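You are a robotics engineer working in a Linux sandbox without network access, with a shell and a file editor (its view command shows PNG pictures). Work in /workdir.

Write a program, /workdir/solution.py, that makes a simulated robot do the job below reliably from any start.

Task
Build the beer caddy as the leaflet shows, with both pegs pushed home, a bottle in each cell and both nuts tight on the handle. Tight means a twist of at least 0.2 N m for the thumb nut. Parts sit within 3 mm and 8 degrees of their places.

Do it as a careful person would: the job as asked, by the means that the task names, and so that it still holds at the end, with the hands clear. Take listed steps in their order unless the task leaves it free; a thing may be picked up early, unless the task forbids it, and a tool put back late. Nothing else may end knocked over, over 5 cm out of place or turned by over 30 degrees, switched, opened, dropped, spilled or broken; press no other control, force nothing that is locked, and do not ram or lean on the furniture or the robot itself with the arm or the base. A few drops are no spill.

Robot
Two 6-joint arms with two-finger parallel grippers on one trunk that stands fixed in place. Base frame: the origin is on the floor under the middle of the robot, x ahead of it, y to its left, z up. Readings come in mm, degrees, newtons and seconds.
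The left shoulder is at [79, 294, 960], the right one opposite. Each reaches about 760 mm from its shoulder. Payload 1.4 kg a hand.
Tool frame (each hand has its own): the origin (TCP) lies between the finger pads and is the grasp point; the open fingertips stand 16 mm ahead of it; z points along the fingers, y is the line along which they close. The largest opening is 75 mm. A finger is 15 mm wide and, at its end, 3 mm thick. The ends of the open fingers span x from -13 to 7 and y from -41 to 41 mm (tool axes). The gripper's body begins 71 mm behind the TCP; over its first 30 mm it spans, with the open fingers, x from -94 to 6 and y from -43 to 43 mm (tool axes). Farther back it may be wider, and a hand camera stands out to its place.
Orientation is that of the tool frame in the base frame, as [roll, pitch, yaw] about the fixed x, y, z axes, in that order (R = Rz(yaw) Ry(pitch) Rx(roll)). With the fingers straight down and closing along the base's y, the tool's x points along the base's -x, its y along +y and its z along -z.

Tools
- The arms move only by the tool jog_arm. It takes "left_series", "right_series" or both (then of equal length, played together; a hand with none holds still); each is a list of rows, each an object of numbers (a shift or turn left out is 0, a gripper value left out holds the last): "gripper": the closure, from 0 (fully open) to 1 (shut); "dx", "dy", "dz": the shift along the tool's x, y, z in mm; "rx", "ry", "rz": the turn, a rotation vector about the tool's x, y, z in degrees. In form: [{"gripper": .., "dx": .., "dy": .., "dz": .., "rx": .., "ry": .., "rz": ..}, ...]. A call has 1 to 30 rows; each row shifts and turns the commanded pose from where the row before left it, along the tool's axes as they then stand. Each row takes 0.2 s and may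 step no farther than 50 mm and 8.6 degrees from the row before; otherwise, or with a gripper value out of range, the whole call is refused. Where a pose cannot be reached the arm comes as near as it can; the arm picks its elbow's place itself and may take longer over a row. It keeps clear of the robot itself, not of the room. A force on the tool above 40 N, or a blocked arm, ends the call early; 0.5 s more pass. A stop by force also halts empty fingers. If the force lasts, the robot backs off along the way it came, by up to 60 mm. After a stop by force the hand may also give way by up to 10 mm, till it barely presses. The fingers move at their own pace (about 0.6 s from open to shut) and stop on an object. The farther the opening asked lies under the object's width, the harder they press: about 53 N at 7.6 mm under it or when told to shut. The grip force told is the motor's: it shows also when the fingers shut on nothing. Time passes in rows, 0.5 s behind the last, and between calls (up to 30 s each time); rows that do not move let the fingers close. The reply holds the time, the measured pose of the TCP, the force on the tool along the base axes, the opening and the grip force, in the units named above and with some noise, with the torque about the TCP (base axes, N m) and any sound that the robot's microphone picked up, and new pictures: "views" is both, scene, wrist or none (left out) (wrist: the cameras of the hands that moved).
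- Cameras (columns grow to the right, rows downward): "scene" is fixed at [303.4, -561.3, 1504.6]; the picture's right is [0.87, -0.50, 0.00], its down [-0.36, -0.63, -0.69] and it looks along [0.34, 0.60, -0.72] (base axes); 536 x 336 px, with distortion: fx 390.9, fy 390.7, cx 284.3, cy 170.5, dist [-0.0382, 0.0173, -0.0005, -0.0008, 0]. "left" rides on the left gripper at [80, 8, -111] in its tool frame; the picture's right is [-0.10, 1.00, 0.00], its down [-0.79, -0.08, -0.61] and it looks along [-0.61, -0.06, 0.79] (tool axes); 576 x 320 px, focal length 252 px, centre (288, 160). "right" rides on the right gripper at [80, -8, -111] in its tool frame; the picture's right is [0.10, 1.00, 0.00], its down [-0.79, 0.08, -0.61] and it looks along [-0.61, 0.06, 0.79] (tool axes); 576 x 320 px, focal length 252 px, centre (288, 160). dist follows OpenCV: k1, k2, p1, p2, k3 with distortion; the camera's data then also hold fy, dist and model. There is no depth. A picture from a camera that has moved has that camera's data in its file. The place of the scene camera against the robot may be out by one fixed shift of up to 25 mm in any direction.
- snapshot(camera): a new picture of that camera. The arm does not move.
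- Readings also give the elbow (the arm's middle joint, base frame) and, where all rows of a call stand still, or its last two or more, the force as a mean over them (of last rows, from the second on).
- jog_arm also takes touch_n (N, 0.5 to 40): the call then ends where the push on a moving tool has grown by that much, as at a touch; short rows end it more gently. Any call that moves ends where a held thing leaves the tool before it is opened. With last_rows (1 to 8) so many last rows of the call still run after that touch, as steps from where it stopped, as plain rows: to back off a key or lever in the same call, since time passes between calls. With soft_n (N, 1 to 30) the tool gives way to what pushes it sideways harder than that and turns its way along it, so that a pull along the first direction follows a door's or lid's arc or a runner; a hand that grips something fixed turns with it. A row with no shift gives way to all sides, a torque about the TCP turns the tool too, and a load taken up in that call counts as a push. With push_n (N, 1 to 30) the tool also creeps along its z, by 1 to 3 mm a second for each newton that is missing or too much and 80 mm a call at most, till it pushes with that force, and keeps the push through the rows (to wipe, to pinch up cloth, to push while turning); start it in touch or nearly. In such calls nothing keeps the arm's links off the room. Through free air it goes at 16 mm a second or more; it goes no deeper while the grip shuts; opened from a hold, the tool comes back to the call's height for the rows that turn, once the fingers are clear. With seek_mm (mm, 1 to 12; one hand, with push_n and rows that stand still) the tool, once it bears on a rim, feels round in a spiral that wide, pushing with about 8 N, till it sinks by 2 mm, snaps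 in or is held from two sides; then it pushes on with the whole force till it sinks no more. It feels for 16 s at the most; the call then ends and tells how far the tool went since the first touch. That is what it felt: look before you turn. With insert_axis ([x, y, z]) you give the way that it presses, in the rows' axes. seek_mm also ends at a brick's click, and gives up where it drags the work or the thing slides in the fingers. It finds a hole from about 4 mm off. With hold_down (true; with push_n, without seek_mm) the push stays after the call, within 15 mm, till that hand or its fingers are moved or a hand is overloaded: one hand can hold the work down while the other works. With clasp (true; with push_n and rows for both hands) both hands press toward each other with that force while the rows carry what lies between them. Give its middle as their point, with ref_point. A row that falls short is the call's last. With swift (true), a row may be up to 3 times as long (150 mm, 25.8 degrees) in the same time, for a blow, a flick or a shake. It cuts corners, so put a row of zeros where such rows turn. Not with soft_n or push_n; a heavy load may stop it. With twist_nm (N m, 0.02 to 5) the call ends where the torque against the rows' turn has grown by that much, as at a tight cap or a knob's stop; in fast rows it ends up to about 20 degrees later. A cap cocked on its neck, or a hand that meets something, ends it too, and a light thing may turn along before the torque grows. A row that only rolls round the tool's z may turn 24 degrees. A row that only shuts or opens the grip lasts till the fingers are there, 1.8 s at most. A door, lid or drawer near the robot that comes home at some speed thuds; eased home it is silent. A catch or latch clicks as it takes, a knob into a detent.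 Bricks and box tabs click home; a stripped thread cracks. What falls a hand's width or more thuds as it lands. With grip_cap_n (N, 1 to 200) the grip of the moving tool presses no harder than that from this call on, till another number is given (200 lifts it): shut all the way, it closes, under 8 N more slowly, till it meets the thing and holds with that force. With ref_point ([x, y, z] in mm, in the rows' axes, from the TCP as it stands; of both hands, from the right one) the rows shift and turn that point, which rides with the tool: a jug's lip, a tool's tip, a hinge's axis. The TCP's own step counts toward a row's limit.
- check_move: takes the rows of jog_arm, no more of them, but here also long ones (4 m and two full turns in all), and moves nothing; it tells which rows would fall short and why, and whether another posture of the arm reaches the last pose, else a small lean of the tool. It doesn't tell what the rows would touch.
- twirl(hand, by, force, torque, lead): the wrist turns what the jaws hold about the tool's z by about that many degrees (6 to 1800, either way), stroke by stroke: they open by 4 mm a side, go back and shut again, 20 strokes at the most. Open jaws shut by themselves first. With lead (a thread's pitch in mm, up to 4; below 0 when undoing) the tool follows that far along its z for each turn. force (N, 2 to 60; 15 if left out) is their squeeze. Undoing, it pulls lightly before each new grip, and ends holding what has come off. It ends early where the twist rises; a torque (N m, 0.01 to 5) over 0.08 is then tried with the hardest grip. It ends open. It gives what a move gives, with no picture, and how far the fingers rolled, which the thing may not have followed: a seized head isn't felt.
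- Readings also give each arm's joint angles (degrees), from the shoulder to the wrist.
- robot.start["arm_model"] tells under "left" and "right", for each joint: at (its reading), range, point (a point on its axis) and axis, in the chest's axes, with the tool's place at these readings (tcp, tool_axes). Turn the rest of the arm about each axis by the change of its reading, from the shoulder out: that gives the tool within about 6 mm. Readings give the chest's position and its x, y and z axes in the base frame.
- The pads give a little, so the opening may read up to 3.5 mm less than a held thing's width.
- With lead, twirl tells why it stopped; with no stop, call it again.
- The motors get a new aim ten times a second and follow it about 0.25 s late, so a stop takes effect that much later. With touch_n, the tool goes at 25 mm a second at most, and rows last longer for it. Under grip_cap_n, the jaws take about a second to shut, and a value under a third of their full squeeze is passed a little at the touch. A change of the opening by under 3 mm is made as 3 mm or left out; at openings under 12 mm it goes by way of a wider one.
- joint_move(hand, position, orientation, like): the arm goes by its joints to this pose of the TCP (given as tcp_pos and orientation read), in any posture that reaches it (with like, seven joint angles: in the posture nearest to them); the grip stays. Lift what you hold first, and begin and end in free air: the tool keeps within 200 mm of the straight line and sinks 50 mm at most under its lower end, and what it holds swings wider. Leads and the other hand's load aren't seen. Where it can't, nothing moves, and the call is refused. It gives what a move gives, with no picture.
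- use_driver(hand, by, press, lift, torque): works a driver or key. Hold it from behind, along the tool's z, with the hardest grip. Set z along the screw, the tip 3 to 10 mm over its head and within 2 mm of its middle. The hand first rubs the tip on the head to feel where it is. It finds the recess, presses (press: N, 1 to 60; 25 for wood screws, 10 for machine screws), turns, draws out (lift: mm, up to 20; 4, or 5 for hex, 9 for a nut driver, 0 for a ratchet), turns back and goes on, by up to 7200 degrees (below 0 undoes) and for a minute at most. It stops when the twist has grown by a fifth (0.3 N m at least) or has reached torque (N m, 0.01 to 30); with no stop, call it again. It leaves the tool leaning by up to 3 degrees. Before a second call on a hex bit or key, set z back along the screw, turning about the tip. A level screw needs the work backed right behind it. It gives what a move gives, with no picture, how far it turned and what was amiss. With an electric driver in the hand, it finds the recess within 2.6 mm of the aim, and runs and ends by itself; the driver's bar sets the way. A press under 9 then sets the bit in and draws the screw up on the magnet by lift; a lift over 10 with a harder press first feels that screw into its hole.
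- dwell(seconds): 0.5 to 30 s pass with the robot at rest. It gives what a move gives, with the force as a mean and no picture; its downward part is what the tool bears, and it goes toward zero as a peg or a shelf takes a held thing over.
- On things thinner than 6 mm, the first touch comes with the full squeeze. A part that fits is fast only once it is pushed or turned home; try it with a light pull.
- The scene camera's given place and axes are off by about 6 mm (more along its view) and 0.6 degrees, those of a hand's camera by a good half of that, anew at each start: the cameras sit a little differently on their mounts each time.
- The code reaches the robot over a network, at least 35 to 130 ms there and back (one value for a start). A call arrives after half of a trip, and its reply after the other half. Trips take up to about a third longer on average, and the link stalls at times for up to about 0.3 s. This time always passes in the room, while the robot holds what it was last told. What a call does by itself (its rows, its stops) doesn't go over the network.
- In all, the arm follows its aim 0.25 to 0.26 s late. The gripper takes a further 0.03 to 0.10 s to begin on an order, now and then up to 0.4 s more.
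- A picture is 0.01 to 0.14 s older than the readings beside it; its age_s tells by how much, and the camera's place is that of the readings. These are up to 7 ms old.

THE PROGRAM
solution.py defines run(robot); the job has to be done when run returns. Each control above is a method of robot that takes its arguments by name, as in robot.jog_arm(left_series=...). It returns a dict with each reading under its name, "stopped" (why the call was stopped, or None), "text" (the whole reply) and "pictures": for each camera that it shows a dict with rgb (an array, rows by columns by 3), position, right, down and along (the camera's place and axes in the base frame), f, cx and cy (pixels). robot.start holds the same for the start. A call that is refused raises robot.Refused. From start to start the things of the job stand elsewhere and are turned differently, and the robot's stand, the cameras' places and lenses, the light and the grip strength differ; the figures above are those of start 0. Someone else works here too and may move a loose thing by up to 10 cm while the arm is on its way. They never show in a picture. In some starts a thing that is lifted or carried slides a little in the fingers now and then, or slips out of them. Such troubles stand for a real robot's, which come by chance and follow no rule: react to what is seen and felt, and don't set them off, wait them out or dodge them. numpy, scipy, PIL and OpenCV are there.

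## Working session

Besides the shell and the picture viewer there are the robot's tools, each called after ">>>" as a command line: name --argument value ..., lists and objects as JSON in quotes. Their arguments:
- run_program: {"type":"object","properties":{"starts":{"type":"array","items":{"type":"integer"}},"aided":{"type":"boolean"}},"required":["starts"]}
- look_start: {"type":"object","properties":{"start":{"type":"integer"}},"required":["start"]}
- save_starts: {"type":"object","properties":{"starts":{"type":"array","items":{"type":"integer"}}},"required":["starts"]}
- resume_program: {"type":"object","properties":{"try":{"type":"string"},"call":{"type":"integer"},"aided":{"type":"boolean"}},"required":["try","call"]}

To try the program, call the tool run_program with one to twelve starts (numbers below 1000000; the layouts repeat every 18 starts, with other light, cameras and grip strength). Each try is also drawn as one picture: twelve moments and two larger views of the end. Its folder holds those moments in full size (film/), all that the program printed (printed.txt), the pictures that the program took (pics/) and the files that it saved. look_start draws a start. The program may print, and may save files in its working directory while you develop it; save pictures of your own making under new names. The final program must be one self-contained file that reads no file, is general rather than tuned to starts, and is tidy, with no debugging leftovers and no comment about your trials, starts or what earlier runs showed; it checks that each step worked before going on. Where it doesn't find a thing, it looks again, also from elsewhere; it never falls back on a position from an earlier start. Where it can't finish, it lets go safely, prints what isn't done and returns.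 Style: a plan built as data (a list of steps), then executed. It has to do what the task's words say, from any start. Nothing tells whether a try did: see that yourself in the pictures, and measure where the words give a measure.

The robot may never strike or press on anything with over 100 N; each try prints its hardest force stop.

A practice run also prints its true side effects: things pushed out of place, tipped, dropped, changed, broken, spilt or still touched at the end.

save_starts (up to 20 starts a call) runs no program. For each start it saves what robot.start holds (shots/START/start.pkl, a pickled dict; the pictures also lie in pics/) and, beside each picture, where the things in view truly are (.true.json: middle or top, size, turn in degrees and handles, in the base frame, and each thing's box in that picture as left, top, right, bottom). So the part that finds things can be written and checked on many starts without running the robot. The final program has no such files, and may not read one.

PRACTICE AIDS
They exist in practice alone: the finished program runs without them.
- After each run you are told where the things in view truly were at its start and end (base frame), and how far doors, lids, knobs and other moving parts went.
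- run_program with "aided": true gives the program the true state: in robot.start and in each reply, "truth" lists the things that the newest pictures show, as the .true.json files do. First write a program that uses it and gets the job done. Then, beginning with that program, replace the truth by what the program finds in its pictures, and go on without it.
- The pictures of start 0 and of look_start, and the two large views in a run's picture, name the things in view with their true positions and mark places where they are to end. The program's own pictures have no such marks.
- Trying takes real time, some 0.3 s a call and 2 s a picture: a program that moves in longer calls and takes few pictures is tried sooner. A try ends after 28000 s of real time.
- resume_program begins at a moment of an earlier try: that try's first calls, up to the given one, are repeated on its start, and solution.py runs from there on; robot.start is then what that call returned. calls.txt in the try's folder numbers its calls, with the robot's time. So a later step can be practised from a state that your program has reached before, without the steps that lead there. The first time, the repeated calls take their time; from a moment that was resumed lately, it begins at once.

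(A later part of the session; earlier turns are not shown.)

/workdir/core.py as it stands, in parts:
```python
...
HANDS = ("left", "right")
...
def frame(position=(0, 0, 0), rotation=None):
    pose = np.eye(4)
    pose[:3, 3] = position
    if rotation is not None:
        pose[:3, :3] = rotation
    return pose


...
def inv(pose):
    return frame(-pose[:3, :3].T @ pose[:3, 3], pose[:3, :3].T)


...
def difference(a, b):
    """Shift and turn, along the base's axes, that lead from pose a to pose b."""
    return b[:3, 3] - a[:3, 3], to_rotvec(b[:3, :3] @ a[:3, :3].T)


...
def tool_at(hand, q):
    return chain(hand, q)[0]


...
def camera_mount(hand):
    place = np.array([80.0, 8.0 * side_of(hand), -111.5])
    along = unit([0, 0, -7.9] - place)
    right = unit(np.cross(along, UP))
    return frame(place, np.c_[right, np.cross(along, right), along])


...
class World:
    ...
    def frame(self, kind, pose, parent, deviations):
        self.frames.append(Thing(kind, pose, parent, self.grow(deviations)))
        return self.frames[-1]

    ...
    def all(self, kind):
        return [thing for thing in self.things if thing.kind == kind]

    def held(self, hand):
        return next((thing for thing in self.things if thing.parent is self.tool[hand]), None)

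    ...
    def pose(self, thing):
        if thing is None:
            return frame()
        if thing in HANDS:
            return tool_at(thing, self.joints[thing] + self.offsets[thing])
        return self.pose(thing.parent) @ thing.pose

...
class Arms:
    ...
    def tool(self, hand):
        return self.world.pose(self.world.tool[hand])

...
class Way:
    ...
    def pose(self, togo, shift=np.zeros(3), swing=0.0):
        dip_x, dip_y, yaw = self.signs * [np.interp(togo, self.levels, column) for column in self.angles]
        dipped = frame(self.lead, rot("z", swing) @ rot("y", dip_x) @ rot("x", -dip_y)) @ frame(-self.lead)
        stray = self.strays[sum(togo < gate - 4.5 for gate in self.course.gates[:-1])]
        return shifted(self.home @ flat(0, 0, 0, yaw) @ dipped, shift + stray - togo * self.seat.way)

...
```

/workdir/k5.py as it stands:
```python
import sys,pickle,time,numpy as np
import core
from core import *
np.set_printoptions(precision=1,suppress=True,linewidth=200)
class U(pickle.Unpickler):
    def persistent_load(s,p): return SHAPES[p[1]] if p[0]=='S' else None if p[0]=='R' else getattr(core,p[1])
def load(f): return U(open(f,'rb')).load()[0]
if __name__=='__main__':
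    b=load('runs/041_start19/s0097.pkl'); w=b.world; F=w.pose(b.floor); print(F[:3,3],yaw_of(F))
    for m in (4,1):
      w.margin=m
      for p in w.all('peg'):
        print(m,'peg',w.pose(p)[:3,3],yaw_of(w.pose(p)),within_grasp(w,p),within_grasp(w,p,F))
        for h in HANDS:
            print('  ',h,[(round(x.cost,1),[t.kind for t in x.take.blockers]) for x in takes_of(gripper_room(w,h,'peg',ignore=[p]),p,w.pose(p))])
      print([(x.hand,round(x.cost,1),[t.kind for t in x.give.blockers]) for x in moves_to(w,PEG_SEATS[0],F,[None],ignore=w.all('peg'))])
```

View /workdir/v/a.png

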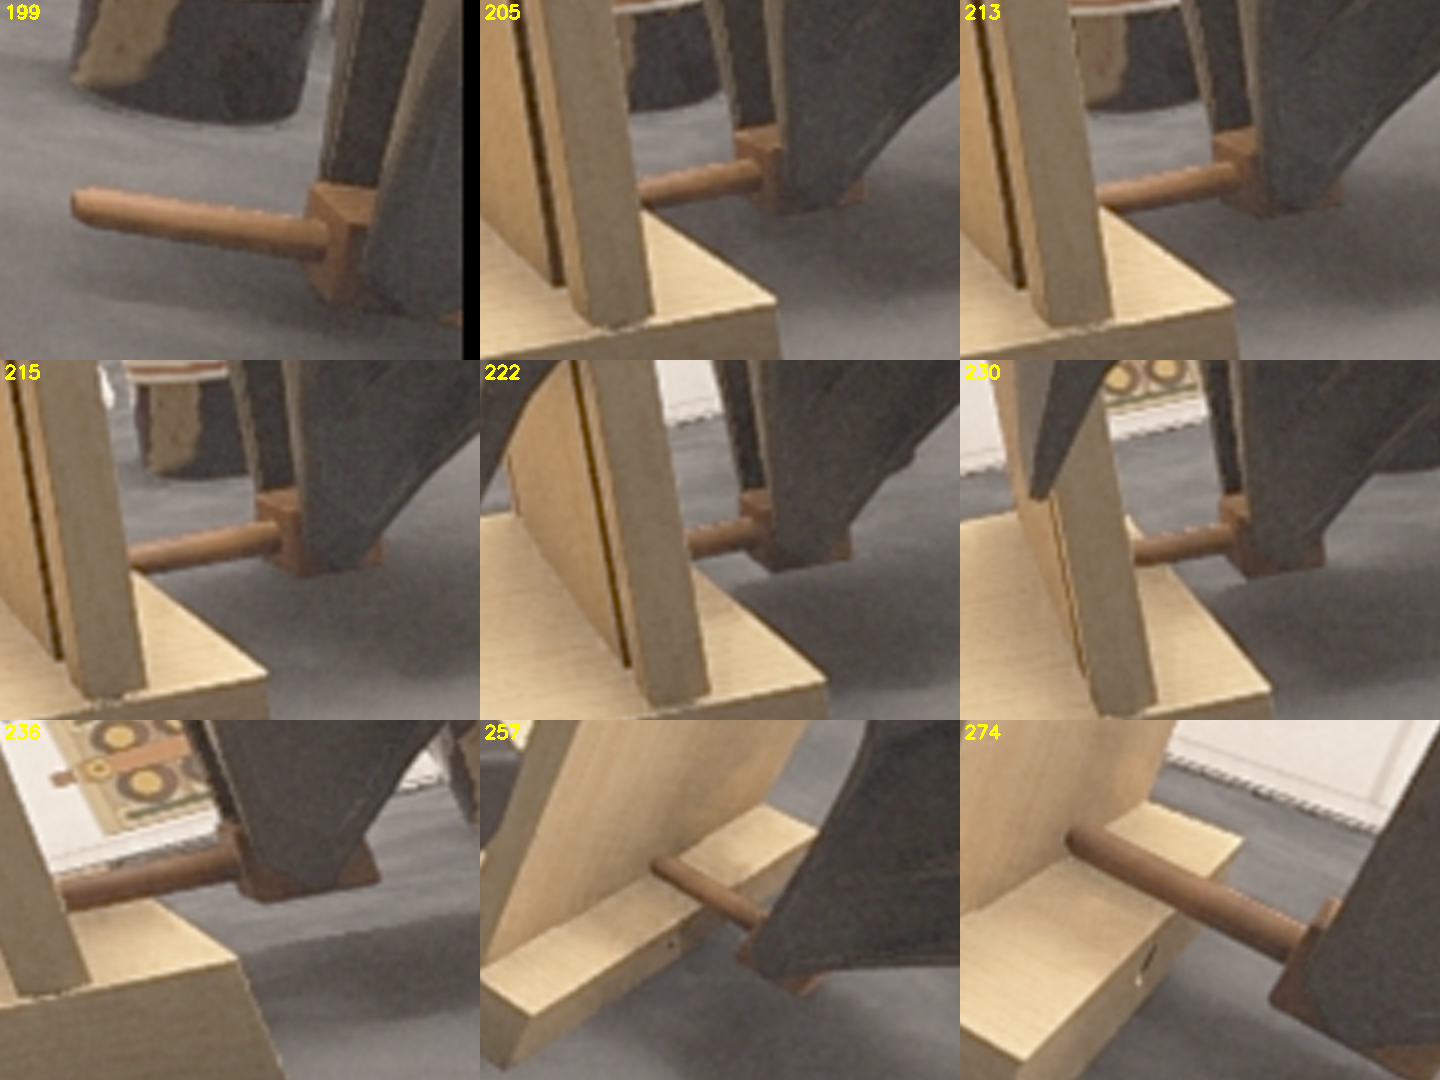

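```bash
cd /workdir && python sh2.py 2 048_start63:193,232,157,160; W=150 ./lg.sh 048_start63 | sed -n '1,/step 3 True/p' | grep -E "look|watch|TROUBLE|state" | cut -c1-110 | head -70; cat src/p4_world.py
```

```text
 look 0 left 1.6s | missing floor notched divider bottle nut
 look 0 right 1.0s | missing floor notched divider bottle
 look 2 left 0.5s | missing notched divider
 look 4 left 0.3s slat:0.58/47 board :0.36/28 nut:0.44/19 | missing notched divider
 look 6 right 0.2s peg:0.53/16
 look 8 left 0.1s nut:0.78/38
 look 10 right 0.1s nut:0.88/20 bottle:0.58/32 nut:0.55/11
 look 12 right 0.2s divide:0.88/27 peg:0.45/20
 look 15 left 0.1s 
 look 17 right 0.2s bottle:0.42/80
 look 20 left 0.1s board :0.48/19
 look 22 right 0.1s 
== state 22 t=55.8 step 0 True
 look 24 right 0.1s 
 look 26 left 0.1s bottle:0.81/69
 look 28 left 0.1s bottle:0.77/64
 look 34 left 0.1s bottle:0.63/56
 look 36 left 0.1s bottle:0.62/62
 look 42 left 0.1s bottle:0.84/49
 look 44 left 0.1s handle:0.95/78
 look 46 left 0.1s handle:0.89/99
 look 52 left 0.1s handle:0.87/78 peg:0.59/6
 look 55 left 0.1s board :0.50/14 handle:0.86/79
 look 61 left 0.1s board :0.56/15 handle:0.94/76
 look 63 left 0.1s peg:0.01/24 bottle:0.50/15
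 look 63 left 0.3s peg:0.01/22 bottle:0.49/15
 look 63 left 0.1s bottle:0.49/15
TROUBLE 1 Changed('the peg is not where it was') move_caddy>slide_to>park>take>grasp>confirm
== state 63 t=133.8 trouble 1
 look 64 left 0.1s bottle:0.52/15
 look 65 right 0.1s 
 look 67 left 0.1s board :0.37/18
 look 69 right 0.1s floor:0.92/208
 look 71 right 0.1s floor:0.90/194
 look 81 right 0.1s 
== state 81 t=166.4 step 1 True
 look 83 left 0.1s end bo:0.82/95
 look 85 left 0.1s end bo:0.81/58
 look 91 left 0.1s end bo:0.73/58
 look 93 right 0.1s end bo:0.82/9
 before watch togo 41.6 off [-2.8 0.2 0. ] turn [ 0.5 0.3 -0.1] sd [6.81 1.54 2.03 0.31 2.04 0.47]
 look 95 left 0.1s end bo:0.70/55
 look 97 right 0.1s end bo:0.87/77
 after watch togo 33.3 off [-1.7 1.6 0. ] turn [ 0. 0.1 -0.2] sd [0.17 0.29 0.16 0.12 0.11 0.23]
 look 99 right 0.1s end bo:0.88/71
 look 101 right 0.1s end bo:0.90/76
 look 109 right 0.1s end bo:0.90/67
 look 113 left 0.1s end bo:0.85/55
 look 114 right 0.1s end bo:0.88/68
== state 114 t=214.0 step 2 True
 look 116 left 0.1s end bo:0.72/60
 look 118 left 0.1s end bo:0.78/60
 look 122 left 0.0s end bo:0.78/55
 before watch togo 40.7 off [ 0.2 -1.6 0. ] turn [ 0.1 0.2 -0. ] sd [7.52 1.65 2.2 0.33 2.2 0.51]
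 look 124 left 0.1s end bo:0.80/56
 look 126 right 0.1s board :0.60/16 end bo:0.81/149
 after watch togo 39.5 off [-2. 3.1 0. ] turn [ 0.3 0.3 -0.4] sd [0.29 0.24 0.2 0.09 0.11 0.12]
 look 128 right 0.1s board :0.59/20 end bo:0.87/140
 look 130 right 0.1s end bo:0.86/131
 look 138 right 0.1s end bo:0.83/111
 look 142 left 0.1s end bo:0.81/60
 look 143 right 0.1s end bo:0.76/129
== state 143 t=256.1 step 3 True


# ---------------------------------------------------------------- what is known, and how well

FLEX = np.array([1.3, 1.3, 1.3, 0.25, 0.25, 0.25])
EXACT = np.zeros(6)


def spread(x, y=None, z=0.1, tilt=0.1, yaw=0.1):
    return np.array([x, x if y is None else y, z, tilt, tilt, yaw])


def carried(jacobian, lever):
    """The errors of a frame's origin, taken to a point that is fixed to the frame."""
    return np.vstack([jacobian[:3] + np.radians(np.cross(jacobian[3:].T, lever)).T, jacobian[3:]])


def camera_mount(hand):
    place = np.array([80.0, 8.0 * side_of(hand), -111.5])
    along = unit([0, 0, -7.9] - place)
    right = unit(np.cross(along, UP))
    return frame(place, np.c_[right, np.cross(along, right), along])


class Thing:
    """A body or frame; its pose is kept relative to its parent (a thing, a hand's name or None)."""

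    misses = 0  # views in a row that have not shown it where it should be
    found_from = None  # the camera's place when it was found, until a view from elsewhere has borne that out
    seat = None  # its place on the caddy, once it has been put there
    berth = None  # while it is held: the parent, pose and seat of the rack or seat that it came from or goes to
    grip = None  # the tool's pose in its frame that was aimed at when it was last gripped

    def __init__(self, kind, pose, parent, slot):
        self.kind, self.pose, self.parent, self.slot = kind, pose, parent, slot

    @property
    def shape(self):
        return SHAPES[self.kind]


class World:
    """A Kalman filter over the arms' hidden errors and the poses of all things."""

    def __init__(self):
        self.cov = np.zeros((0, 0))
        self.random = np.random.default_rng(1)
        self.frames, self.things = [], []
        self.bench = None
        self.margin = 4.0  # mm that a hand at work keeps from other things
        self.joints, self.opening, self.offsets, self.offset_slot = {}, {}, {}, {}
        self.flex, self.tool, self.camera, self.fingers = {}, {}, {}, {}
        for hand in HANDS:
            self.offsets[hand], self.offset_slot[hand] = np.zeros(6), self.grow([1.2, 1.5, 1.5, 2, 2, 2])
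            self.flex[hand] = self.frame("flex", frame(), hand, FLEX)
            self.tool[hand] = self.frame("tool", frame(), self.flex[hand], spread(2.5, z=2.5, tilt=1.5, yaw=1.5))
            self.camera[hand] = self.frame("camera", camera_mount(hand), self.tool[hand],
                                           spread(2.8, z=3.2, tilt=0.35, yaw=0.35))
            self.fingers[hand] = [self.frame(kind, frame(), self.tool[hand], EXACT) for kind in ("finger +", "finger -")]

    def grow(self, deviations):
        self.cov = np.pad(self.cov, (0, 6))
        self.cov[-6:, -6:] = np.diag(np.square(deviations))
        return slice(len(self.cov) - 6, len(self.cov))

    def frame(self, kind, pose, parent, deviations):
        self.frames.append(Thing(kind, pose, parent, self.grow(deviations)))
        return self.frames[-1]

    def add(self, kind, pose, deviations, parent=None):
        self.things.append(self.frame(kind, pose, parent, deviations))
        return self.things[-1]

    def all(self, kind):
        return [thing for thing in self.things if thing.kind == kind]

    def held(self, hand):
        return next((thing for thing in self.things if thing.parent is self.tool[hand]), None)

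    def snapshot(self):
        return (self.cov.copy(), dict(self.offsets), list(self.things), [(f, f.pose) for f in self.frames])

    def restore(self, snapshot):
        cov, offsets, things, frames = snapshot
        self.cov, self.offsets, self.things = cov.copy(), dict(offsets), list(things)
        self.frames = [thing for thing, _ in frames]
        for thing, pose in frames:
            thing.pose = pose

    def pose(self, thing):
        if thing is None:
            return frame()
        if thing in HANDS:
            return tool_at(thing, self.joints[thing] + self.offsets[thing])
        return self.pose(thing.parent) @ thing.pose

    def locate(self, thing):
        """A thing's pose in the base frame, and how the state's errors shift and turn it."""
        jacobian = np.zeros((6, len(self.cov)))
        if thing is None:
            return frame(), jacobian
        if thing in HANDS:
            tool, places, axes = chain(thing, self.joints[thing] + self.offsets[thing])
            jacobian[:, self.offset_slot[thing]] = np.c_[np.radians(np.cross(axes, tool[:3, 3] - places)), axes].T
            return tool, jacobian
        parent, jacobian = self.locate(thing.parent)
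        jacobian = carried(jacobian, parent[:3, :3] @ thing.pose[:3, 3])
        jacobian[:3, thing.slot.start:thing.slot.start + 3] += parent[:3, :3]
        jacobian[3:, thing.slot.start + 3:thing.slot.stop] += parent[:3, :3]
        return parent @ thing.pose, jacobian

    def relative(self, thing, base):
        """How the state's errors move a thing against another one, along the base frame's axes."""
        (pose, own), (there, common) = self.locate(thing), self.locate(base)
        return own - carried(common, pose[:3, 3] - there[:3, 3])

    def doubt(self, thing, base, point):
        """Covariance of a thing's shift at a point, and of its turn, against another thing."""
        jacobian = carried(self.relative(thing, base), point - self.pose(thing)[:3, 3])
        return jacobian @ self.cov @ jacobian.T

    def correct(self, error):
        for hand in HANDS:
            self.offsets[hand] = self.offsets[hand] + error[self.offset_slot[hand]]
        for thing in self.frames:
            step = error[thing.slot]
            thing.pose = frame(thing.pose[:3, 3] + step[:3], from_rotvec(step[3:]) @ thing.pose[:3, :3])

    def loosen(self, thing, deviations, about=None):
        """Adds doubt to a thing's pose, in the given frame or else along the base's axes."""
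        origin = self.pose(thing)[:3, 3]
        about = frame(origin) if about is None else about
        root = carried(np.kron(np.eye(2), about[:3, :3]) * deviations, origin - about[:3, 3])
        root = np.kron(np.eye(2), self.pose(thing.parent)[:3, :3].T) @ root
        self.cov[thing.slot, thing.slot] += root @ root.T

    def distrust(self):
        """Opens the arms' errors to be learnt anew, in case a false match has bent them."""
        for slot in self.offset_slot.values():
            self.cov[slot, slot] += 0.8 ** 2 * np.eye(6)

    def tie(self, thing, jacobian):
        """Makes a thing's error follow from the state's errors as the jacobian tells."""
        rows = jacobian @ self.cov
        self.cov[thing.slot], self.cov[:, thing.slot] = rows, rows.T
        self.cov[thing.slot, thing.slot] = rows @ jacobian.T

    def attach(self, thing, parent):
        """From now on the thing moves with this parent."""
        jacobian, there = self.relative(thing, parent), self.pose(parent)
        thing.pose, thing.parent = inv(there) @ self.pose(thing), parent
        self.tie(thing, np.kron(np.eye(2), there[:3, :3].T) @ jacobian)

    def put(self, thing, parent, pose, deviations):
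        """Forgets what was known of a thing; its doubt is given along the parent's axes."""
        thing.pose, thing.parent, thing.misses = pose, parent, 0
        self.cov[thing.slot], self.cov[:, thing.slot] = 0, 0
        self.cov[thing.slot, thing.slot] = np.diag(np.square(deviations))

    def read(self, reply):
        """Takes in the arms' readings; the further an arm went, the less is known of its flex."""
        for hand in HANDS:
            turn = Rotation.from_euler("xyz", reply[hand + "_orientation"], degrees=True).as_matrix()
            joints = joints_for(hand, frame(reply[hand + "_tcp_pos"], turn))
            kept = np.exp(-norm(joints - self.joints.get(hand, joints)) / 90)
            self.joints[hand], self.opening[hand] = joints, reply[hand + "_gripper_width"]
            flex = self.flex[hand]
            flex.pose = between(frame(), flex.pose, kept)
            self.cov[flex.slot] *= kept
            self.cov[:, flex.slot] *= kept
            self.cov[flex.slot, flex.slot] += np.diag((1 - kept ** 2) * FLEX ** 2)
            for finger, way in zip(self.fingers[hand], (1, -1)):
                self.put(finger, self.tool[hand], frame((0, way * self.opening[hand] / 2, 0)), spread(0.15, 0.3, 0.15))

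    def tool_for(self, hand, joints):
        """Where the tool truly is when the joints read so."""
        return tool_at(hand, joints + self.offsets[hand]) @ self.flex[hand].pose @ self.tool[hand].pose

    def joints_to(self, hand, tool):
        return joints_for(hand, tool @ inv(self.flex[hand].pose @ self.tool[hand].pose)) - self.offsets[hand]

    def arm_bodies(self, hand, joints, opening):
        """An arm as (shape, pose) bodies: two fingers, the hand, its camera and the links."""
        tool = self.tool_for(hand, joints)
        bodies = [(shape, tool @ pose) for shape, pose in gripper_bodies(hand, opening)]
        _, places, axes = chain(hand, joints + self.offsets[hand])
        return bodies + [(SHAPES[kind], link_frame(start, end, axes[1]))
                         for start, end, kind in zip(places[1:4], places[2:5], ("link", "link", "wrist"))]

    def bodies(self, viewer):
        """All that a hand's camera may see, as things and as (shape, pose) bodies."""
        things = self.things + self.fingers["left"] + self.fingers["right"]
        bodies = [(thing.shape, self.pose(thing)) for thing in things]
        bodies.append((SHAPES[viewer + " hand"], self.pose(self.tool[viewer])))
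        hand = other(viewer)
        return things, bodies + self.arm_bodies(hand, self.joints[hand], self.opening[hand])[2:]

    def fit(self, hand, view, group, least=0.45):
        """Matches a group of things to a view and learns from those that agree with it.

        Gives, for each thing in view, the agreement and the amount of outline that it rests on."""
        relative = np.vstack([self.relative(thing, self.camera[hand]) for thing in group])
        values, ways = np.linalg.eigh(relative @ self.cov @ relative.T)
        ways, sizes = ways[:, values > 1e-5], np.sqrt(values[values > 1e-5])
        gain, root = self.cov @ relative.T @ (ways / sizes), (ways * sizes).reshape(len(group), 6, -1)
        before, error = self.snapshot(), np.zeros(len(sizes))
        for turn in range(3):
            things, bodies = self.bodies(hand)
            numbers = [things.index(thing) for thing in group]
            edges = Edges(view, self.pose(self.camera[hand]), bodies, numbers)
            if edges.weight.sum() < 2:
                self.restore(before)
                return {}
            effect = np.zeros((len(edges.body), len(sizes)))
            for number, block in zip(numbers, root):
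                own = edges.body == number
                lever = edges.point[own] - bodies[number][1][:3, 3]
                effect[own] = np.c_[edges.pull[own], np.radians(np.cross(lever, edges.pull[own]))] @ block
            chosen, start = np.arange(len(effect)), -effect @ error
            reach = np.clip(3 * np.percentile(np.linalg.norm(effect, axis=1), 85), 4, 45)
            edges.measure(int(reach if turn == 0 else min(reach, 7)))
            if turn == 0:
                error = edges.search(chosen, start, effect, self.random)
            error, _ = edges.settle(chosen, start, effect, error)
            expected = start + effect @ error
            self.restore(before)
            if np.percentile(np.abs(expected), 90) < 1.5 or turn == 2:
                break
            self.correct(gain @ error)
        scores, trusted = {}, np.zeros(len(effect), bool)
        for thing, number in zip(group, numbers):
            own = edges.body == number
            if edges.weight[own].sum() >= 2:
                scores[thing] = edges.agreement(own, expected[own]), float(edges.weight[own].sum())
                trusted |= own & (scores[thing][0] >= least)
        if trusted.any():
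            effect = effect[trusted]
            error, weight = edges.settle(chosen[trusted], start[trusted], effect, error, (0.9, 0.7))
            left = np.linalg.inv(np.eye(len(error)) + (effect.T * weight) @ effect)
            self.correct(gain @ error)
            self.cov -= gain @ (np.eye(len(error)) - left) @ gain.T
            self.cov = (self.cov + self.cov.T) / 2
        return scores
```

View /workdir/v/a.png

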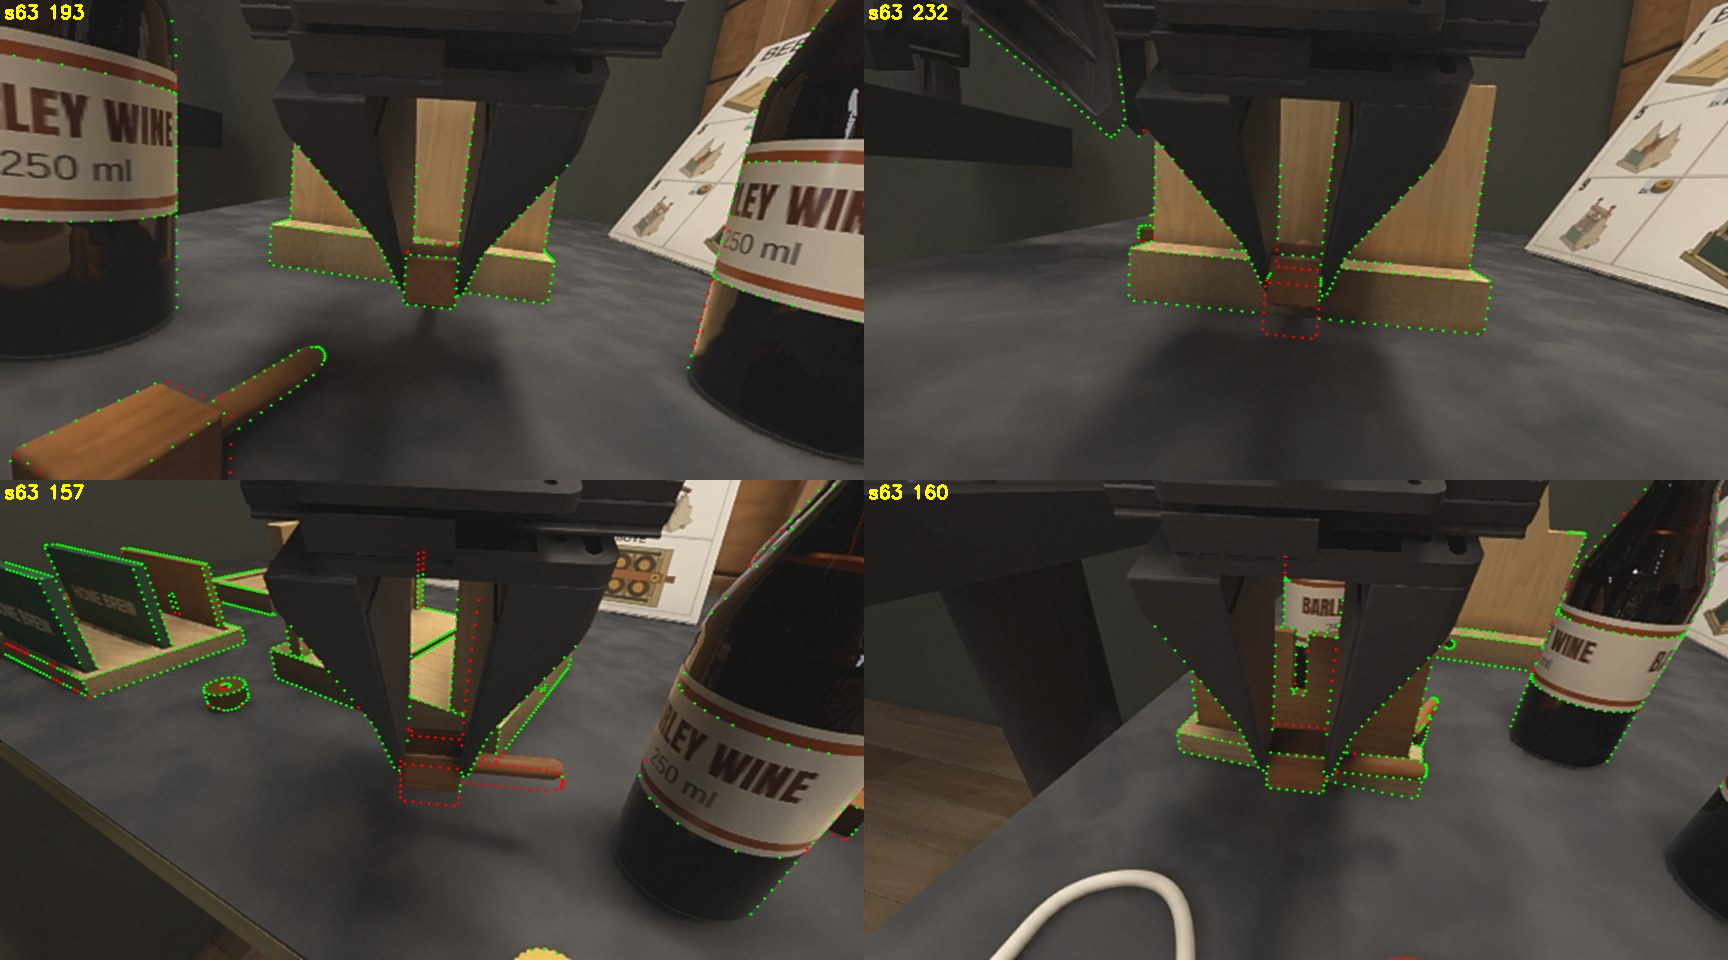

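```bash
cd /workdir && cat > c12.py <<'E'
from k5 import *
np.set_printoptions(precision=2)
run='048_start63'
for n in (190,193,195,197,199,201,203,205,232,234,236):
    w,hand,rgb,f,watched=U(open(f'runs/{run}/w{n:04d}.pkl','rb')).load()
    F=w.pose(w.all('floor')[0]); T=w.pose(w.tool['right']); p=w.held('right')
    print(n,hand,'read',tool_at('right',w.joints['right'])[:3,3],'est',T[:3,3],'onfloor',(inv(F)@T)[:3,3],'peg',p.pose[:3,3],'flex',w.flex['right'].pose[:3,3],'F',F[:3,3])
for h in HANDS: print(h,w.offsets[h],w.tool[h].pose[:3,3],difference(frame(),w.tool[h].pose)[1],difference(camera_mount(h),w.camera[h].pose))
for run in ('048_start64','048_start49','048_start523','048_start528'):
  import glob
  w=load(sorted(glob.glob(f'runs/{run}/s*.pkl'))[5]).world
  for h in HANDS: print(run,h,w.offsets[h],w.tool[h].pose[:3,3],difference(frame(),w.tool[h].pose)[1],difference(camera_mount(h),w.camera[h].pose))
E
OMP_NUM_THREADS=1 python c12.py; sed -n '/^def is_adrift/,$p' src/p5_finding.py
```

```text
190 right read [ 472.1 -317.6  801.9] est [ 457.38 -316.21  792.03] onfloor [-341.72   75.34   52.31] peg [-16.04   0.    27.33] flex [-0.66 -0.33  0.39] F [553.05  20.44 740.05]
193 right read [ 567.6 -146.4  777.5] est [ 549.47 -151.95  767.67] onfloor [-172.27   -6.74   27.75] peg [-16.1    0.02  26.48] flex [0.01 0.   0.04] F [553.06  20.43 740.05]
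195 left read [ 563.8 -146.3  774. ] est [ 555.36 -152.6   772.4 ] onfloor [-170.49  -15.36   32.52] peg [-15.7    0.07  25.75] flex [-4.77 -9.34 -4.82] F [553.4   18.6  740.04]
197 left read [ 563.5 -146.3  773.6] est [ 554.98 -152.68  772.02] onfloor [-171.95  -12.8    32.16] peg [-15.7    0.07  25.75] flex [-4.72 -9.28 -4.91] F [552.42  19.75 740.04]
199 left read [ 563.3 -146.6  773.3] est [ 554.75 -153.1   771.71] onfloor [-172.46  -12.61   31.88] peg [-15.7    0.07  25.75] flex [-4.66 -9.24 -4.97] F [552.34  19.83 740.  ]
201 left read [ 563.1 -146.6  773. ] est [ 554.42 -153.08  771.4 ] onfloor [-172.52  -12.4    31.56] peg [-2.5   0.01 28.4 ] flex [-4.63 -9.15 -4.96] F [552.25  19.9  739.99]
203 left read [ 549.3 -126.1  774.4] est [ 540.41 -133.12  772.36] onfloor [-153.31    2.48   32.49] peg [-2.36  0.1  28.05] flex [-4.37 -8.57 -4.78] F [551.99  19.8  740.01]
205 left read [ 555.3 -119.2  775.2] est [ 545.79 -127.33  773.45] onfloor [-147.11   -2.7    33.57] peg [-2.31  0.12 27.96] flex [-4.   -7.99 -5.7 ] F [551.88  19.71 740.02]
232 right read [571.2 -52.1 786.2] est [561.77 -60.88 781.99] onfloor [-126.42   -6.14   41.91] peg [-3.82  0.08 27.56] flex [-3.2  -6.53 -4.74] F [560.79  65.66 740.  ]
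234 left read [570.9 -52.  786.2] est [556.96 -62.62 774.36] onfloor [-127.67    3.81   34.24] peg [-4.69  0.06 27.15] flex [ 3.41 -1.94 -0.73] F [560.98  65.02 740.01]
236 left read [570.7 -52.  786.2] est [553.61 -62.38 774.35] onfloor [-127.76    1.89   34.43] peg [-4.78  0.06 27.12] flex [ 3.3   1.18 -0.63] F [560.35  65.22 739.95]
left [-0.16  0.22  0.28  1.8  -0.9  -1.43] [ 2.42  1.45 -1.03] [ 0.12 -0.27  2.68] (array([ 3.22, -3.87, -2.03]), array([ 0.08, -0.14, -0.5 ]))
right [0.53 0.15 0.51 2.72 2.81 4.57] [ 0.57  0.85 -1.78] [0.35 0.13 1.07] (array([-6.06,  0.53,  4.98]), array([ 0.08,  0.37, -0.32]))
048_start64 left [-1.78  0.02  0.26  0.86 -0.08 -1.6 ] [ 0.74 -0.71 -1.83] [ 0.08 -0.25 -1.57] (array([-2.6 , -0.32,  2.11]), array([-0.07, -0.12, -0.16]))
048_start64 right [ 1.46  0.45 -0.35 -2.34  0.38  1.49] [ 0.45  1.14 -2.79] [ 0.12 -0.4   2.81] (array([ 2.47,  3.25, -1.54]), array([0.05, 0.16, 0.03]))
048_start49 left [-1.67  0.85 -0.12  2.88  2.22  1.69] [ 0.46 -1.27 -1.85] [ 0.23 -0.41  2.58] (array([ 3.78, -2.58, -0.57]), array([ 0.05,  0.45, -0.08]))
048_start49 right [ 1.25  0.11 -0.25 -2.08 -1.99 -1.3 ] [ 0.58  0.45 -1.02] [ 0.02 -0.21 -1.24] (array([-0.31, -0.15, -1.32]), array([0.45, 0.09, 0.01]))
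048_start523 left [ 1.87  0.03 -0.11 -1.12  0.45 -0.51] [ 0.52 -1.04 -0.93] [-0.02 -0.06 -0.76] (array([-2.85, -3.44,  1.36]), array([-0.05,  0.28, -0.47]))
048_start523 right [-2.16 -0.08  0.62  2.12 -0.88 -3.46] [ 1.55 -0.19 -0.3 ] [-0.04 -0.03 -2.04] (array([ 2.52, -1.12, -1.68]), array([0.53, 0.05, 0.12]))
048_start528 left [-1.    0.45  0.49  1.67 -1.69 -0.54] [-0.13  0.94 -2.68] [ 0.45 -0.69  0.67] (array([ 3.25, -0.26,  0.58]), array([-0.02, -0.04, -0.08]))
048_start528 right [0.48 0.12 0.18 0.68 0.48 0.8 ] [ 0.97  1.03 -1.73] [-0.31  0.28  0.89] (array([-4.1 , -2.05, -0.41]), array([-0.04,  0.46,  0.12]))
def is_adrift(world, hand):
    """Whether a camera's place over the bench is so doubtful that it might take one outline for another."""
    return not any(doubt_between(world, rack, world.camera[hand], apply(rack.pose, (100, -250, 0))) < 9
                   for rack in world.all("slat rack"))


def try_guess(world, hand, view, sought, pose, colour_score):
    """Keeps a guess if the picture shows the edges of such a thing there."""
    before, least = world.snapshot(), max(0.76 - 0.25 * colour_score, 0.67 * is_adrift(world, hand))
    (kind, *place), *others = sought.members
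    group = [world.add(kind, pose @ flat(*place), EXACT)]
    camera, errors = world.locate(world.camera[hand])
    ray = pose[:3, 3] - camera[:3, 3]
    errors = carried(errors, ray)
    errors[:3] -= np.outer(ray / ray[2], errors[2])
    errors[3:5] = 0
    world.tie(group[0], errors)
    world.loosen(group[0], ON_BENCH * [6, 6, 1, 1, 1, 0 if len(sought.yaws) == 1 else 7])
    for kind, *place in others:
        doubt = spread(3, z=0.04, tilt=0.03, yaw=0.5) if kind in RACKS else spread(1, tilt=0.4, yaw=0.4)
        group.append(world.add(kind, flat(*place), doubt, group[0]))
    scores = np.array([(0, 0), *world.fit(hand, view, group).values()])
    there = world.pose(group[0])[:3, 3]
    crowded = any(norm(thing.pose[:3, 3] - there)
                  < 20 + 2.5 * (thing.kind == group[0].kind) * doubt_between(world, group[0], thing, there)
                  for thing in world.things if thing.parent is None and thing not in group)
    agreement, outline = scores.T
    if crowded or outline.sum() < 5 or (agreement[outline > 25] < 0.4).any() or np.average(agreement, weights=outline) < least:
        world.restore(before)
        return False
    if group[0].kind == "slat rack":
        world.bench = world.pose(group[0])
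    elif group[0].kind != "floor":
        group[0].found_from = camera[:3, 3]
    return True


def missing(world):
    return [sought for sought in SOUGHT if len(world.all(sought.members[-1][0])) < sought.count]


def doubtful(world):
    return [thing for thing in world.things if thing.found_from is not None]


def find_missing(world, hand, view):
    """Looks through a view for all that has not been found yet or has been lost."""
    hits = None
    for sought in missing(world):
        for _ in range(sought.count):
            camera = world.pose(world.camera[hand])
            if hits is None:
                grid = np.mgrid[1:view.size[1]:3, 1:view.size[0]:3]
                coarse = cast(view, camera, world.bodies(hand)[1], grid[::-1].reshape(2, -1).T.astype(float))
                fine = np.ix_(np.arange(view.size[1]) // 3, np.arange(view.size[0]) // 3)
                hits = Hits(*(column.reshape(grid[0].shape)[fine] for column in coarse[:3]), None, None)
                colours = colour_maps(view, hits.material == GREY)
            guesses = colour_guesses(world, view, camera, sought, colours[sought.material], hits)
            if not any(try_guess(world, hand, view, sought, *guess) for guess in itertools.islice(guesses, 4)):
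                break
            hits = None
            if sought not in missing(world):
                break


def is_loose(thing):
    return thing.parent is None and thing.kind not in RACKS and thing.kind != "floor"


def members(world, root):
    return [root] + [thing for thing in world.things if thing.parent is root]


def root_of(world, thing):
    """The thing on the bench, or in a hand, that carries this one."""
    return root_of(world, thing.parent) if thing.parent in world.things else thing


def mean_score(scores, things):
    """The mean agreement of some things, and the amount of their outline."""
    agreement, outline = np.array([(0, 1e-6)] + [scores[thing] for thing in things if thing in scores]).T
    return np.average(agreement, weights=outline), outline.sum()


def unsettle(world, root, mm):
    """Allows that a thing has slid by so much, on the bench or between the fingers."""
    if root.parent is None:
        world.loosen(root, ON_BENCH * [mm, mm, 1, 1, 1, mm])
    else:
        world.loosen(root, SLID * mm / 2, world.pose(root.parent))


def fit_widely(world, hand, view, group, flex=0.0):
    """Fits a group; what agrees badly is tried again with more doubt, and the better fit is kept.

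    flex is the share of that doubt that also falls on the camera's own place. What the hand itself holds
    is not tried again, since its camera looks along the way in which that slides."""
    before, families = world.snapshot(), {}
    for thing in group:
        families.setdefault(root_of(world, thing), []).append(thing)
    scores = world.fit(hand, view, group)
    for mm in (4, 12):
        poor = [root for root, family in families.items() if root is not world.held(hand)
                for agreement, outline in [mean_score(scores, family)] if agreement < 0.58 and outline > 8]
        if not poor:
            break
        best, doubted = world.snapshot(), sum((families[root] for root in poor), [])
        world.restore(before)
        world.loosen(world.flex[hand], FLEX * mm * flex)
        for root in poor:
            unsettle(world, root, mm)
        wider = world.fit(hand, view, group)
        if (mean_score(wider, doubted)[0] > max(mean_score(scores, doubted)[0] + 0.1, 0.5)
                and mean_score(wider, group)[0] > mean_score(scores, group)[0]):
            scores = wider
        else:
            world.restore(best)
    return scores


def refind(world, hand, view, root):
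    """Tries places all round for a thing that a view does not show where it was; gives the scores at the best one."""
    family, before, found = members(world, root), world.snapshot(), [(0.0, {}, world.snapshot())]
    for offset in np.vstack([ring(25, 6), ring(52, 12), ring(82, 18)]):
        root.pose = shifted(root.pose, (*offset, 0))
        unsettle(world, root, 9)
        scores = world.fit(hand, view, family)
        agreement, outline = mean_score(scores, family)
        found.append(((agreement - 0.58) * (outline > 20) * outline, scores, world.snapshot()))
        world.restore(before)
    _, scores, best = max(found, key=lambda entry: entry[0])
    world.restore(best)
    return scores


def fit_together(world, hand, view, things):
    """Fits things all at once, in several tries; the best one is kept only if much of their outline agrees."""
    before, found = world.snapshot(), [(8.0, {}, world.snapshot())]
    for _ in range(5 * bool(things)):
        scores = world.fit(hand, view, things)
        merit = sum(max(agreement - 0.6, -0.12) * outline for agreement, outline in scores.values())
        found.append((merit, scores, world.snapshot()))
        world.restore(before)
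        if not scores or mean_score(scores, things)[0] > 0.76:
            break
    _, scores, best = max(found, key=lambda entry: entry[0])
    world.restore(best)
    return scores


def absorb(world, hand, view, watched=()):
    """Learns what a view shows; gives the agreement and the outline seen for each thing in it."""
    if world.held(hand) is None and world.opening[hand] > 15:
        world.fit(hand, view, world.fingers[hand], 0.6)
    steady = [thing for thing in world.things if thing not in watched and not is_loose(thing)]
    loose = [thing for thing in world.things if thing not in watched and is_loose(thing)]
    if is_adrift(world, hand):
        scores, loose = fit_together(world, hand, view, steady + loose), []
    else:
        scores = fit_widely(world, hand, view, steady, 0.17)
    for floor in world.all("floor"):
        agreement, outline = mean_score(scores, members(world, floor))
        if agreement < 0.3 and outline > 15 and members(world, floor)[1:]:
            scores |= refind(world, hand, view, floor)
    for thing in [*watched, *loose]:
        scores.update(world.fit(hand, view, [thing]) if thing.seat else fit_widely(world, hand, view, [thing]))
    for root in [thing for thing in world.things if thing.parent is None]:
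        family = members(world, root)
        agreement, outline = mean_score(scores, family)
        if agreement > 0.5:
            root.misses = 0
            if root in doubtful(world) and outline > 6 and norm(world.pose(world.camera[hand])[:3, 3] - root.found_from) > 80:
                root.found_from = None
        elif agreement < 0.33 and outline > 6:
            root.misses += 2 if agreement < 0.15 and outline > 40 else 1
        as_found = any([kind for kind, *_ in sought.members] == [thing.kind for thing in family] for sought in SOUGHT)
        if root.misses >= 2 and as_found:
            world.things = [thing for thing in world.things if thing not in family]
    find_missing(world, hand, view)
    world.bench = world.pose(world.all("slat rack")[0]) if world.all("slat rack") else None
    return scores
```

```bash
cd /workdir && cat src/p7_motion.py; cat > c13.py <<'E'
from k5 import *
import glob,re
np.set_printoptions(precision=2)
C=pickle.load(open('runs/048_start63/calls.pkl','rb'))
for c in C:
    if 191<=c['n']<=196: print(c['n'],c['reply']['time'],c['reply']['right_tcp_pos'],list(c['aims']),len(list(c['aims'].values())[0]))
E
python c13.py; sed -n 190,197p runs/048_start63/calls.txt | cut -c1-200; ls runs/048_start63/pics | sed -n 90,94p
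```

```text
# ---------------------------------------------------------------- moving the arms

STIFFNESS = np.array([1.4, 1.4, 1.4, 0.175, 0.175, 0.175])  # N m for each degree that a joint trails its aim
FRICTION = np.array([0.27, 0.15, 0.1, 0.52, 0.44, 0.41])  # degrees by which it trails when it bears nothing
BEARING = np.array([0.0, 0.077, 0.06, 0.2, 0.05, 0.02])  # further degrees for each N m that it bears
SAG = np.array([0, -0.2, 0, 0, 0, 0])  # degrees by which a joint's aim is off at rest, until that is learnt
WEIGHTS = {"bottle": 3.9, "end board": 1.4, "nut": 0.5, "slat": 0.4, "handle": 0.4,
           "notched divider": 0.3, "forked divider": 0.3, "peg": 0.05}  # N


def torques(places, axes, point, force):
    return np.cross(axes, point - places) @ force / 1000


def own_weight(tool, places, axes):
    """The torques with which the joints hold up the arm itself."""
    links = [((places[1] + places[2]) / 2, 12.8, 2), ((places[2] + places[3]) / 2, 9.8, 3),
             (places[4], 5.9, 4), (apply(tool, [-30, 0, -110]), 8.8, 6)]
    return sum(torques(places, axes, point, weight * UP) * (np.arange(6) < joints) for point, weight, joints in links)


def eased(count):
    shares = np.arange(1, count + 1) / count
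    return shares ** 2 * (3 - 2 * shares)


def stretch(start, end, mm, degrees=3.0):
    """Poses from one to another, no farther apart than so many mm and degrees."""
    shift, turn = difference(start, end)
    count = int(max(norm(shift) / mm, norm(turn) / degrees)) + 1
    return [between(start, end, share) for share in np.arange(1, count + 1) / count]


def row(before, after):
    step = inv(before) @ after
    return dict(zip(("dx", "dy", "dz", "rx", "ry", "rz"), map(float, (*step[:3, 3], *to_rotvec(step[:3, :3])))))


class Arms:
    """Turns wanted poses into rows for the robot, and keeps the world up with the readings."""

    def __init__(self, robot):
        self.robot, self.world, self.reply = robot, World(), robot.start
        self.world.read(robot.start)
        self.aim = dict(self.world.joints)
        self.sag = dict.fromkeys(HANDS, SAG)

    def tool(self, hand):
        return self.world.pose(self.world.tool[hand])

    def force(self, hand):
        return np.array(self.reply[hand + "_ft_force"])

    def commands(self, hand, aims):
        """The commanded poses from now on through these aims; a step too long for one row is split."""
        poses = [tool_at(hand, self.aim[hand])]
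        for joints in aims:
            poses += stretch(poses[-1], tool_at(hand, joints), 49.5, 8.5)
        return poses

    def send(self, aims, opening=None, **options):
        """Plays each hand's list of aims, and keeps track of where the commands have got to."""
        series = {hand: self.commands(hand, joints) for hand, joints in aims.items()}
        count = max(map(len, series.values()))
        extra = {} if opening is None else {"gripper": float(np.clip(1 - opening / 75, 0, 1))}
        for first in range(0, count - 1, 30):
            part = {hand: (poses + poses[-1:] * count)[first:min(first + 31, count)] for hand, poses in series.items()}
            self.reply = self.robot.jog_arm(
                **{hand + "_series": [row(*step) | extra for step in zip(poses, poses[1:])] for hand, poses in part.items()},
                **options)
            self.world.read(self.reply)
            self.aim |= {hand: joints_for(hand, poses[-1]) for hand, poses in part.items()}
            short = re.search(r"\(row \d+: ([^;]*); short by", self.reply["text"])
            if (reason := self.reply["stopped"]) or short:
                self.restate_aims(part)
                raise Stopped(reason.split(";")[0]) if reason else NoWay(short[1])
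            if any("leant" in key for key in self.reply):
                raise Stopped("an arm leant on something")

    def restate_aims(self, stopped):
        """Commands the aims outright, since a stop has replaced them by poses that are not known closely."""
        for hand in stopped:
            self.sag[hand] = SAG
            self.aim[hand] = self.steer(hand, [self.world.joints[hand]])[0][-1]
        for hand in HANDS:
            pose = tool_at(hand, self.aim[hand])
            orientation = Rotation.from_matrix(pose[:3, :3]).as_euler("xyz", degrees=True)
            with contextlib.suppress(self.robot.Refused):
                self.reply = self.robot.joint_move(hand=hand, position=pose[:3, 3].tolist(), orientation=orientation.tolist(),
                                                   like=list(self.reply[hand + "_joint angles"]))
        self.world.read(self.reply)

    def steer(self, hand, way, pushes=None):
        """Aims that make the joints pass through the angles of a way in spite of load and friction.

        pushes: for each of them, a point in the tool's frame and the force (N) to be exerted there.
        Also gives the way in which each joint went last."""
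        aims, now, ways, held = [], self.world.joints[hand], np.zeros(6), self.world.held(hand)
        for number, joints in enumerate(way):
            moving = np.abs(joints - now) > 0.05
            ways, now = np.where(moving, np.sign(joints - now), ways), np.where(moving, joints, now)
            tool, places, axes = chain(hand, joints)
            loads = [] if pushes is None else [pushes[number]]
            if held and self.world.opening[hand] > 2:
                loads.append((apply(held.pose, held.shape.corners.mean(0) * [1, 1, 0.8]), WEIGHTS[held.kind] * UP))
            load = sum(torques(places, axes, apply(tool, point), force) for point, force in loads)
            friction = FRICTION + BEARING * np.abs(own_weight(tool, places, axes) + load)
            aims.append(joints + self.sag[hand] + load / STIFFNESS + ways * friction)
        # An arm that rests far from its aim counts as blocked, so friction is left to bear part of a heavy load.
        eases = [joints + self.sag[hand] + load / STIFFNESS - share * np.sign(load) * friction for share in (0.3, 0.55, 0.8)]
        near = [aim for aim in aims[-1:] + eases if norm(difference(tool, tool_at(hand, aim))[0]) < 42] + eases[-1:]
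        aims += near[:near[0] is not aims[-1]]
        return aims, ways

    def follow(self, hand, way, opening=None, free=True):
        """Leads the joints along a way; in free air, this also tells how they sag."""
        aims, ways = self.steer(hand, list(way) + [way[-1]])
        self.send({hand: aims}, opening)
        if free and way[-1][2] > 42:
            self.sag[hand] = self.sag[hand] + 0.3 * np.abs(ways) * np.clip(way[-1] - self.world.joints[hand], -0.6, 0.6)

    def line(self, hand, *tools, mm=10.0, opening=None, free=True):
        """Moves the tool in straight lines through these poses, by so many mm a row."""
        corners = (self.tool(hand),) + tools
        poses = [pose for start, end in zip(corners, tools) for pose in stretch(start, end, mm, 0.3 * mm)]
        self.follow(hand, [self.world.joints_to(hand, pose) for pose in poses], opening, free)

    def settle(self, hand, tool, within=1.2, tries=3):
        """Nudges the tool until it is so near to a pose."""
        for _ in range(tries):
            shift, turn = difference(self.tool(hand), tool)
            if norm(shift) < within and norm(turn) < 0.6 * within:
                return
            self.line(hand, tool, mm=3)

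    def drag(self, hand, poses, in_hand):
        """Slides what the hand grips through some poses; friction makes it lag, so the hand goes on by that much."""
        aim = poses[-1]
        self.line(hand, *(pose @ inv(in_hand) for pose in poses), mm=9, free=False)
        for _ in range(2):
            lag = difference(self.tool(hand) @ in_hand, poses[-1])[0] * [1, 1, 0]
            aim = shifted(aim, np.clip(lag, -10, 10))
            if norm(lag) > 4 and joint_room(self.world.joints_to(hand, aim @ inv(in_hand))) > 0:
                self.line(hand, aim @ inv(in_hand), mm=4, free=False)

    def travel(self, hand, joints, opening=None):
        """Goes to these joint angles by a free way."""
        widest = max(self.world.opening[hand], opening or 0)
        corners = Room(self.world, hand, widest).way(self.world.joints[hand], joints)
        speed, way = 0.6 if self.world.held(hand) else 0.9, []
        for start, end in zip(corners, corners[1:]):
            poses = [tool_at(hand, angles) for angles in np.linspace(start, end, 9)]
            steps = [difference(a, b) for a, b in zip(poses, poses[1:])]
            rows = 8 * max(max(norm(shift) / 49, norm(turn) / 8.4) for shift, turn in steps) / speed
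            way += list(start + np.outer(eased(int(1.4 * rows) + 2), end - start))
        self.follow(hand, way, opening)

    def withdraw(self, hand):
        """Draws the hand straight out from among the things."""
        way = Room(self.world, hand).way_out(self.world.joints[hand])
        try:
            if way:
                self.follow(hand, way, free=False)
        except NoWay:  # the robot may refuse a short step that stays near its body, and allow a long one
            self.follow(hand, way[-1:], free=False)

    def grip(self, hand, opening, **options):
        """Opens or shuts the fingers where the hand stands; gives the opening that they have reached."""
        self.send({hand: [self.aim[hand]] * 2}, opening, **options)
        return self.world.opening[hand]

    def picture(self, hand):
        return View(self.robot.snapshot(camera=hand)["pictures"][hand])
192 339.1 [567.6, -146.4, 777.5] ['right'] 39
194 344.6 [563.8, -146.3, 774.0] ['left'] 19
196 347.5 [563.5, -146.3, 773.6] ['left'] 6
190 327.1 s snapshot
191 336.8 s jog_arm
192 339.1 s jog_arm
193 339.2 s snapshot
194 344.6 s jog_arm
195 344.6 s snapshot
196 347.5 s jog_arm
197 347.5 s snapshot
148_left.png
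150_left.json
150_left.png
153_right.json
153_right.png
```

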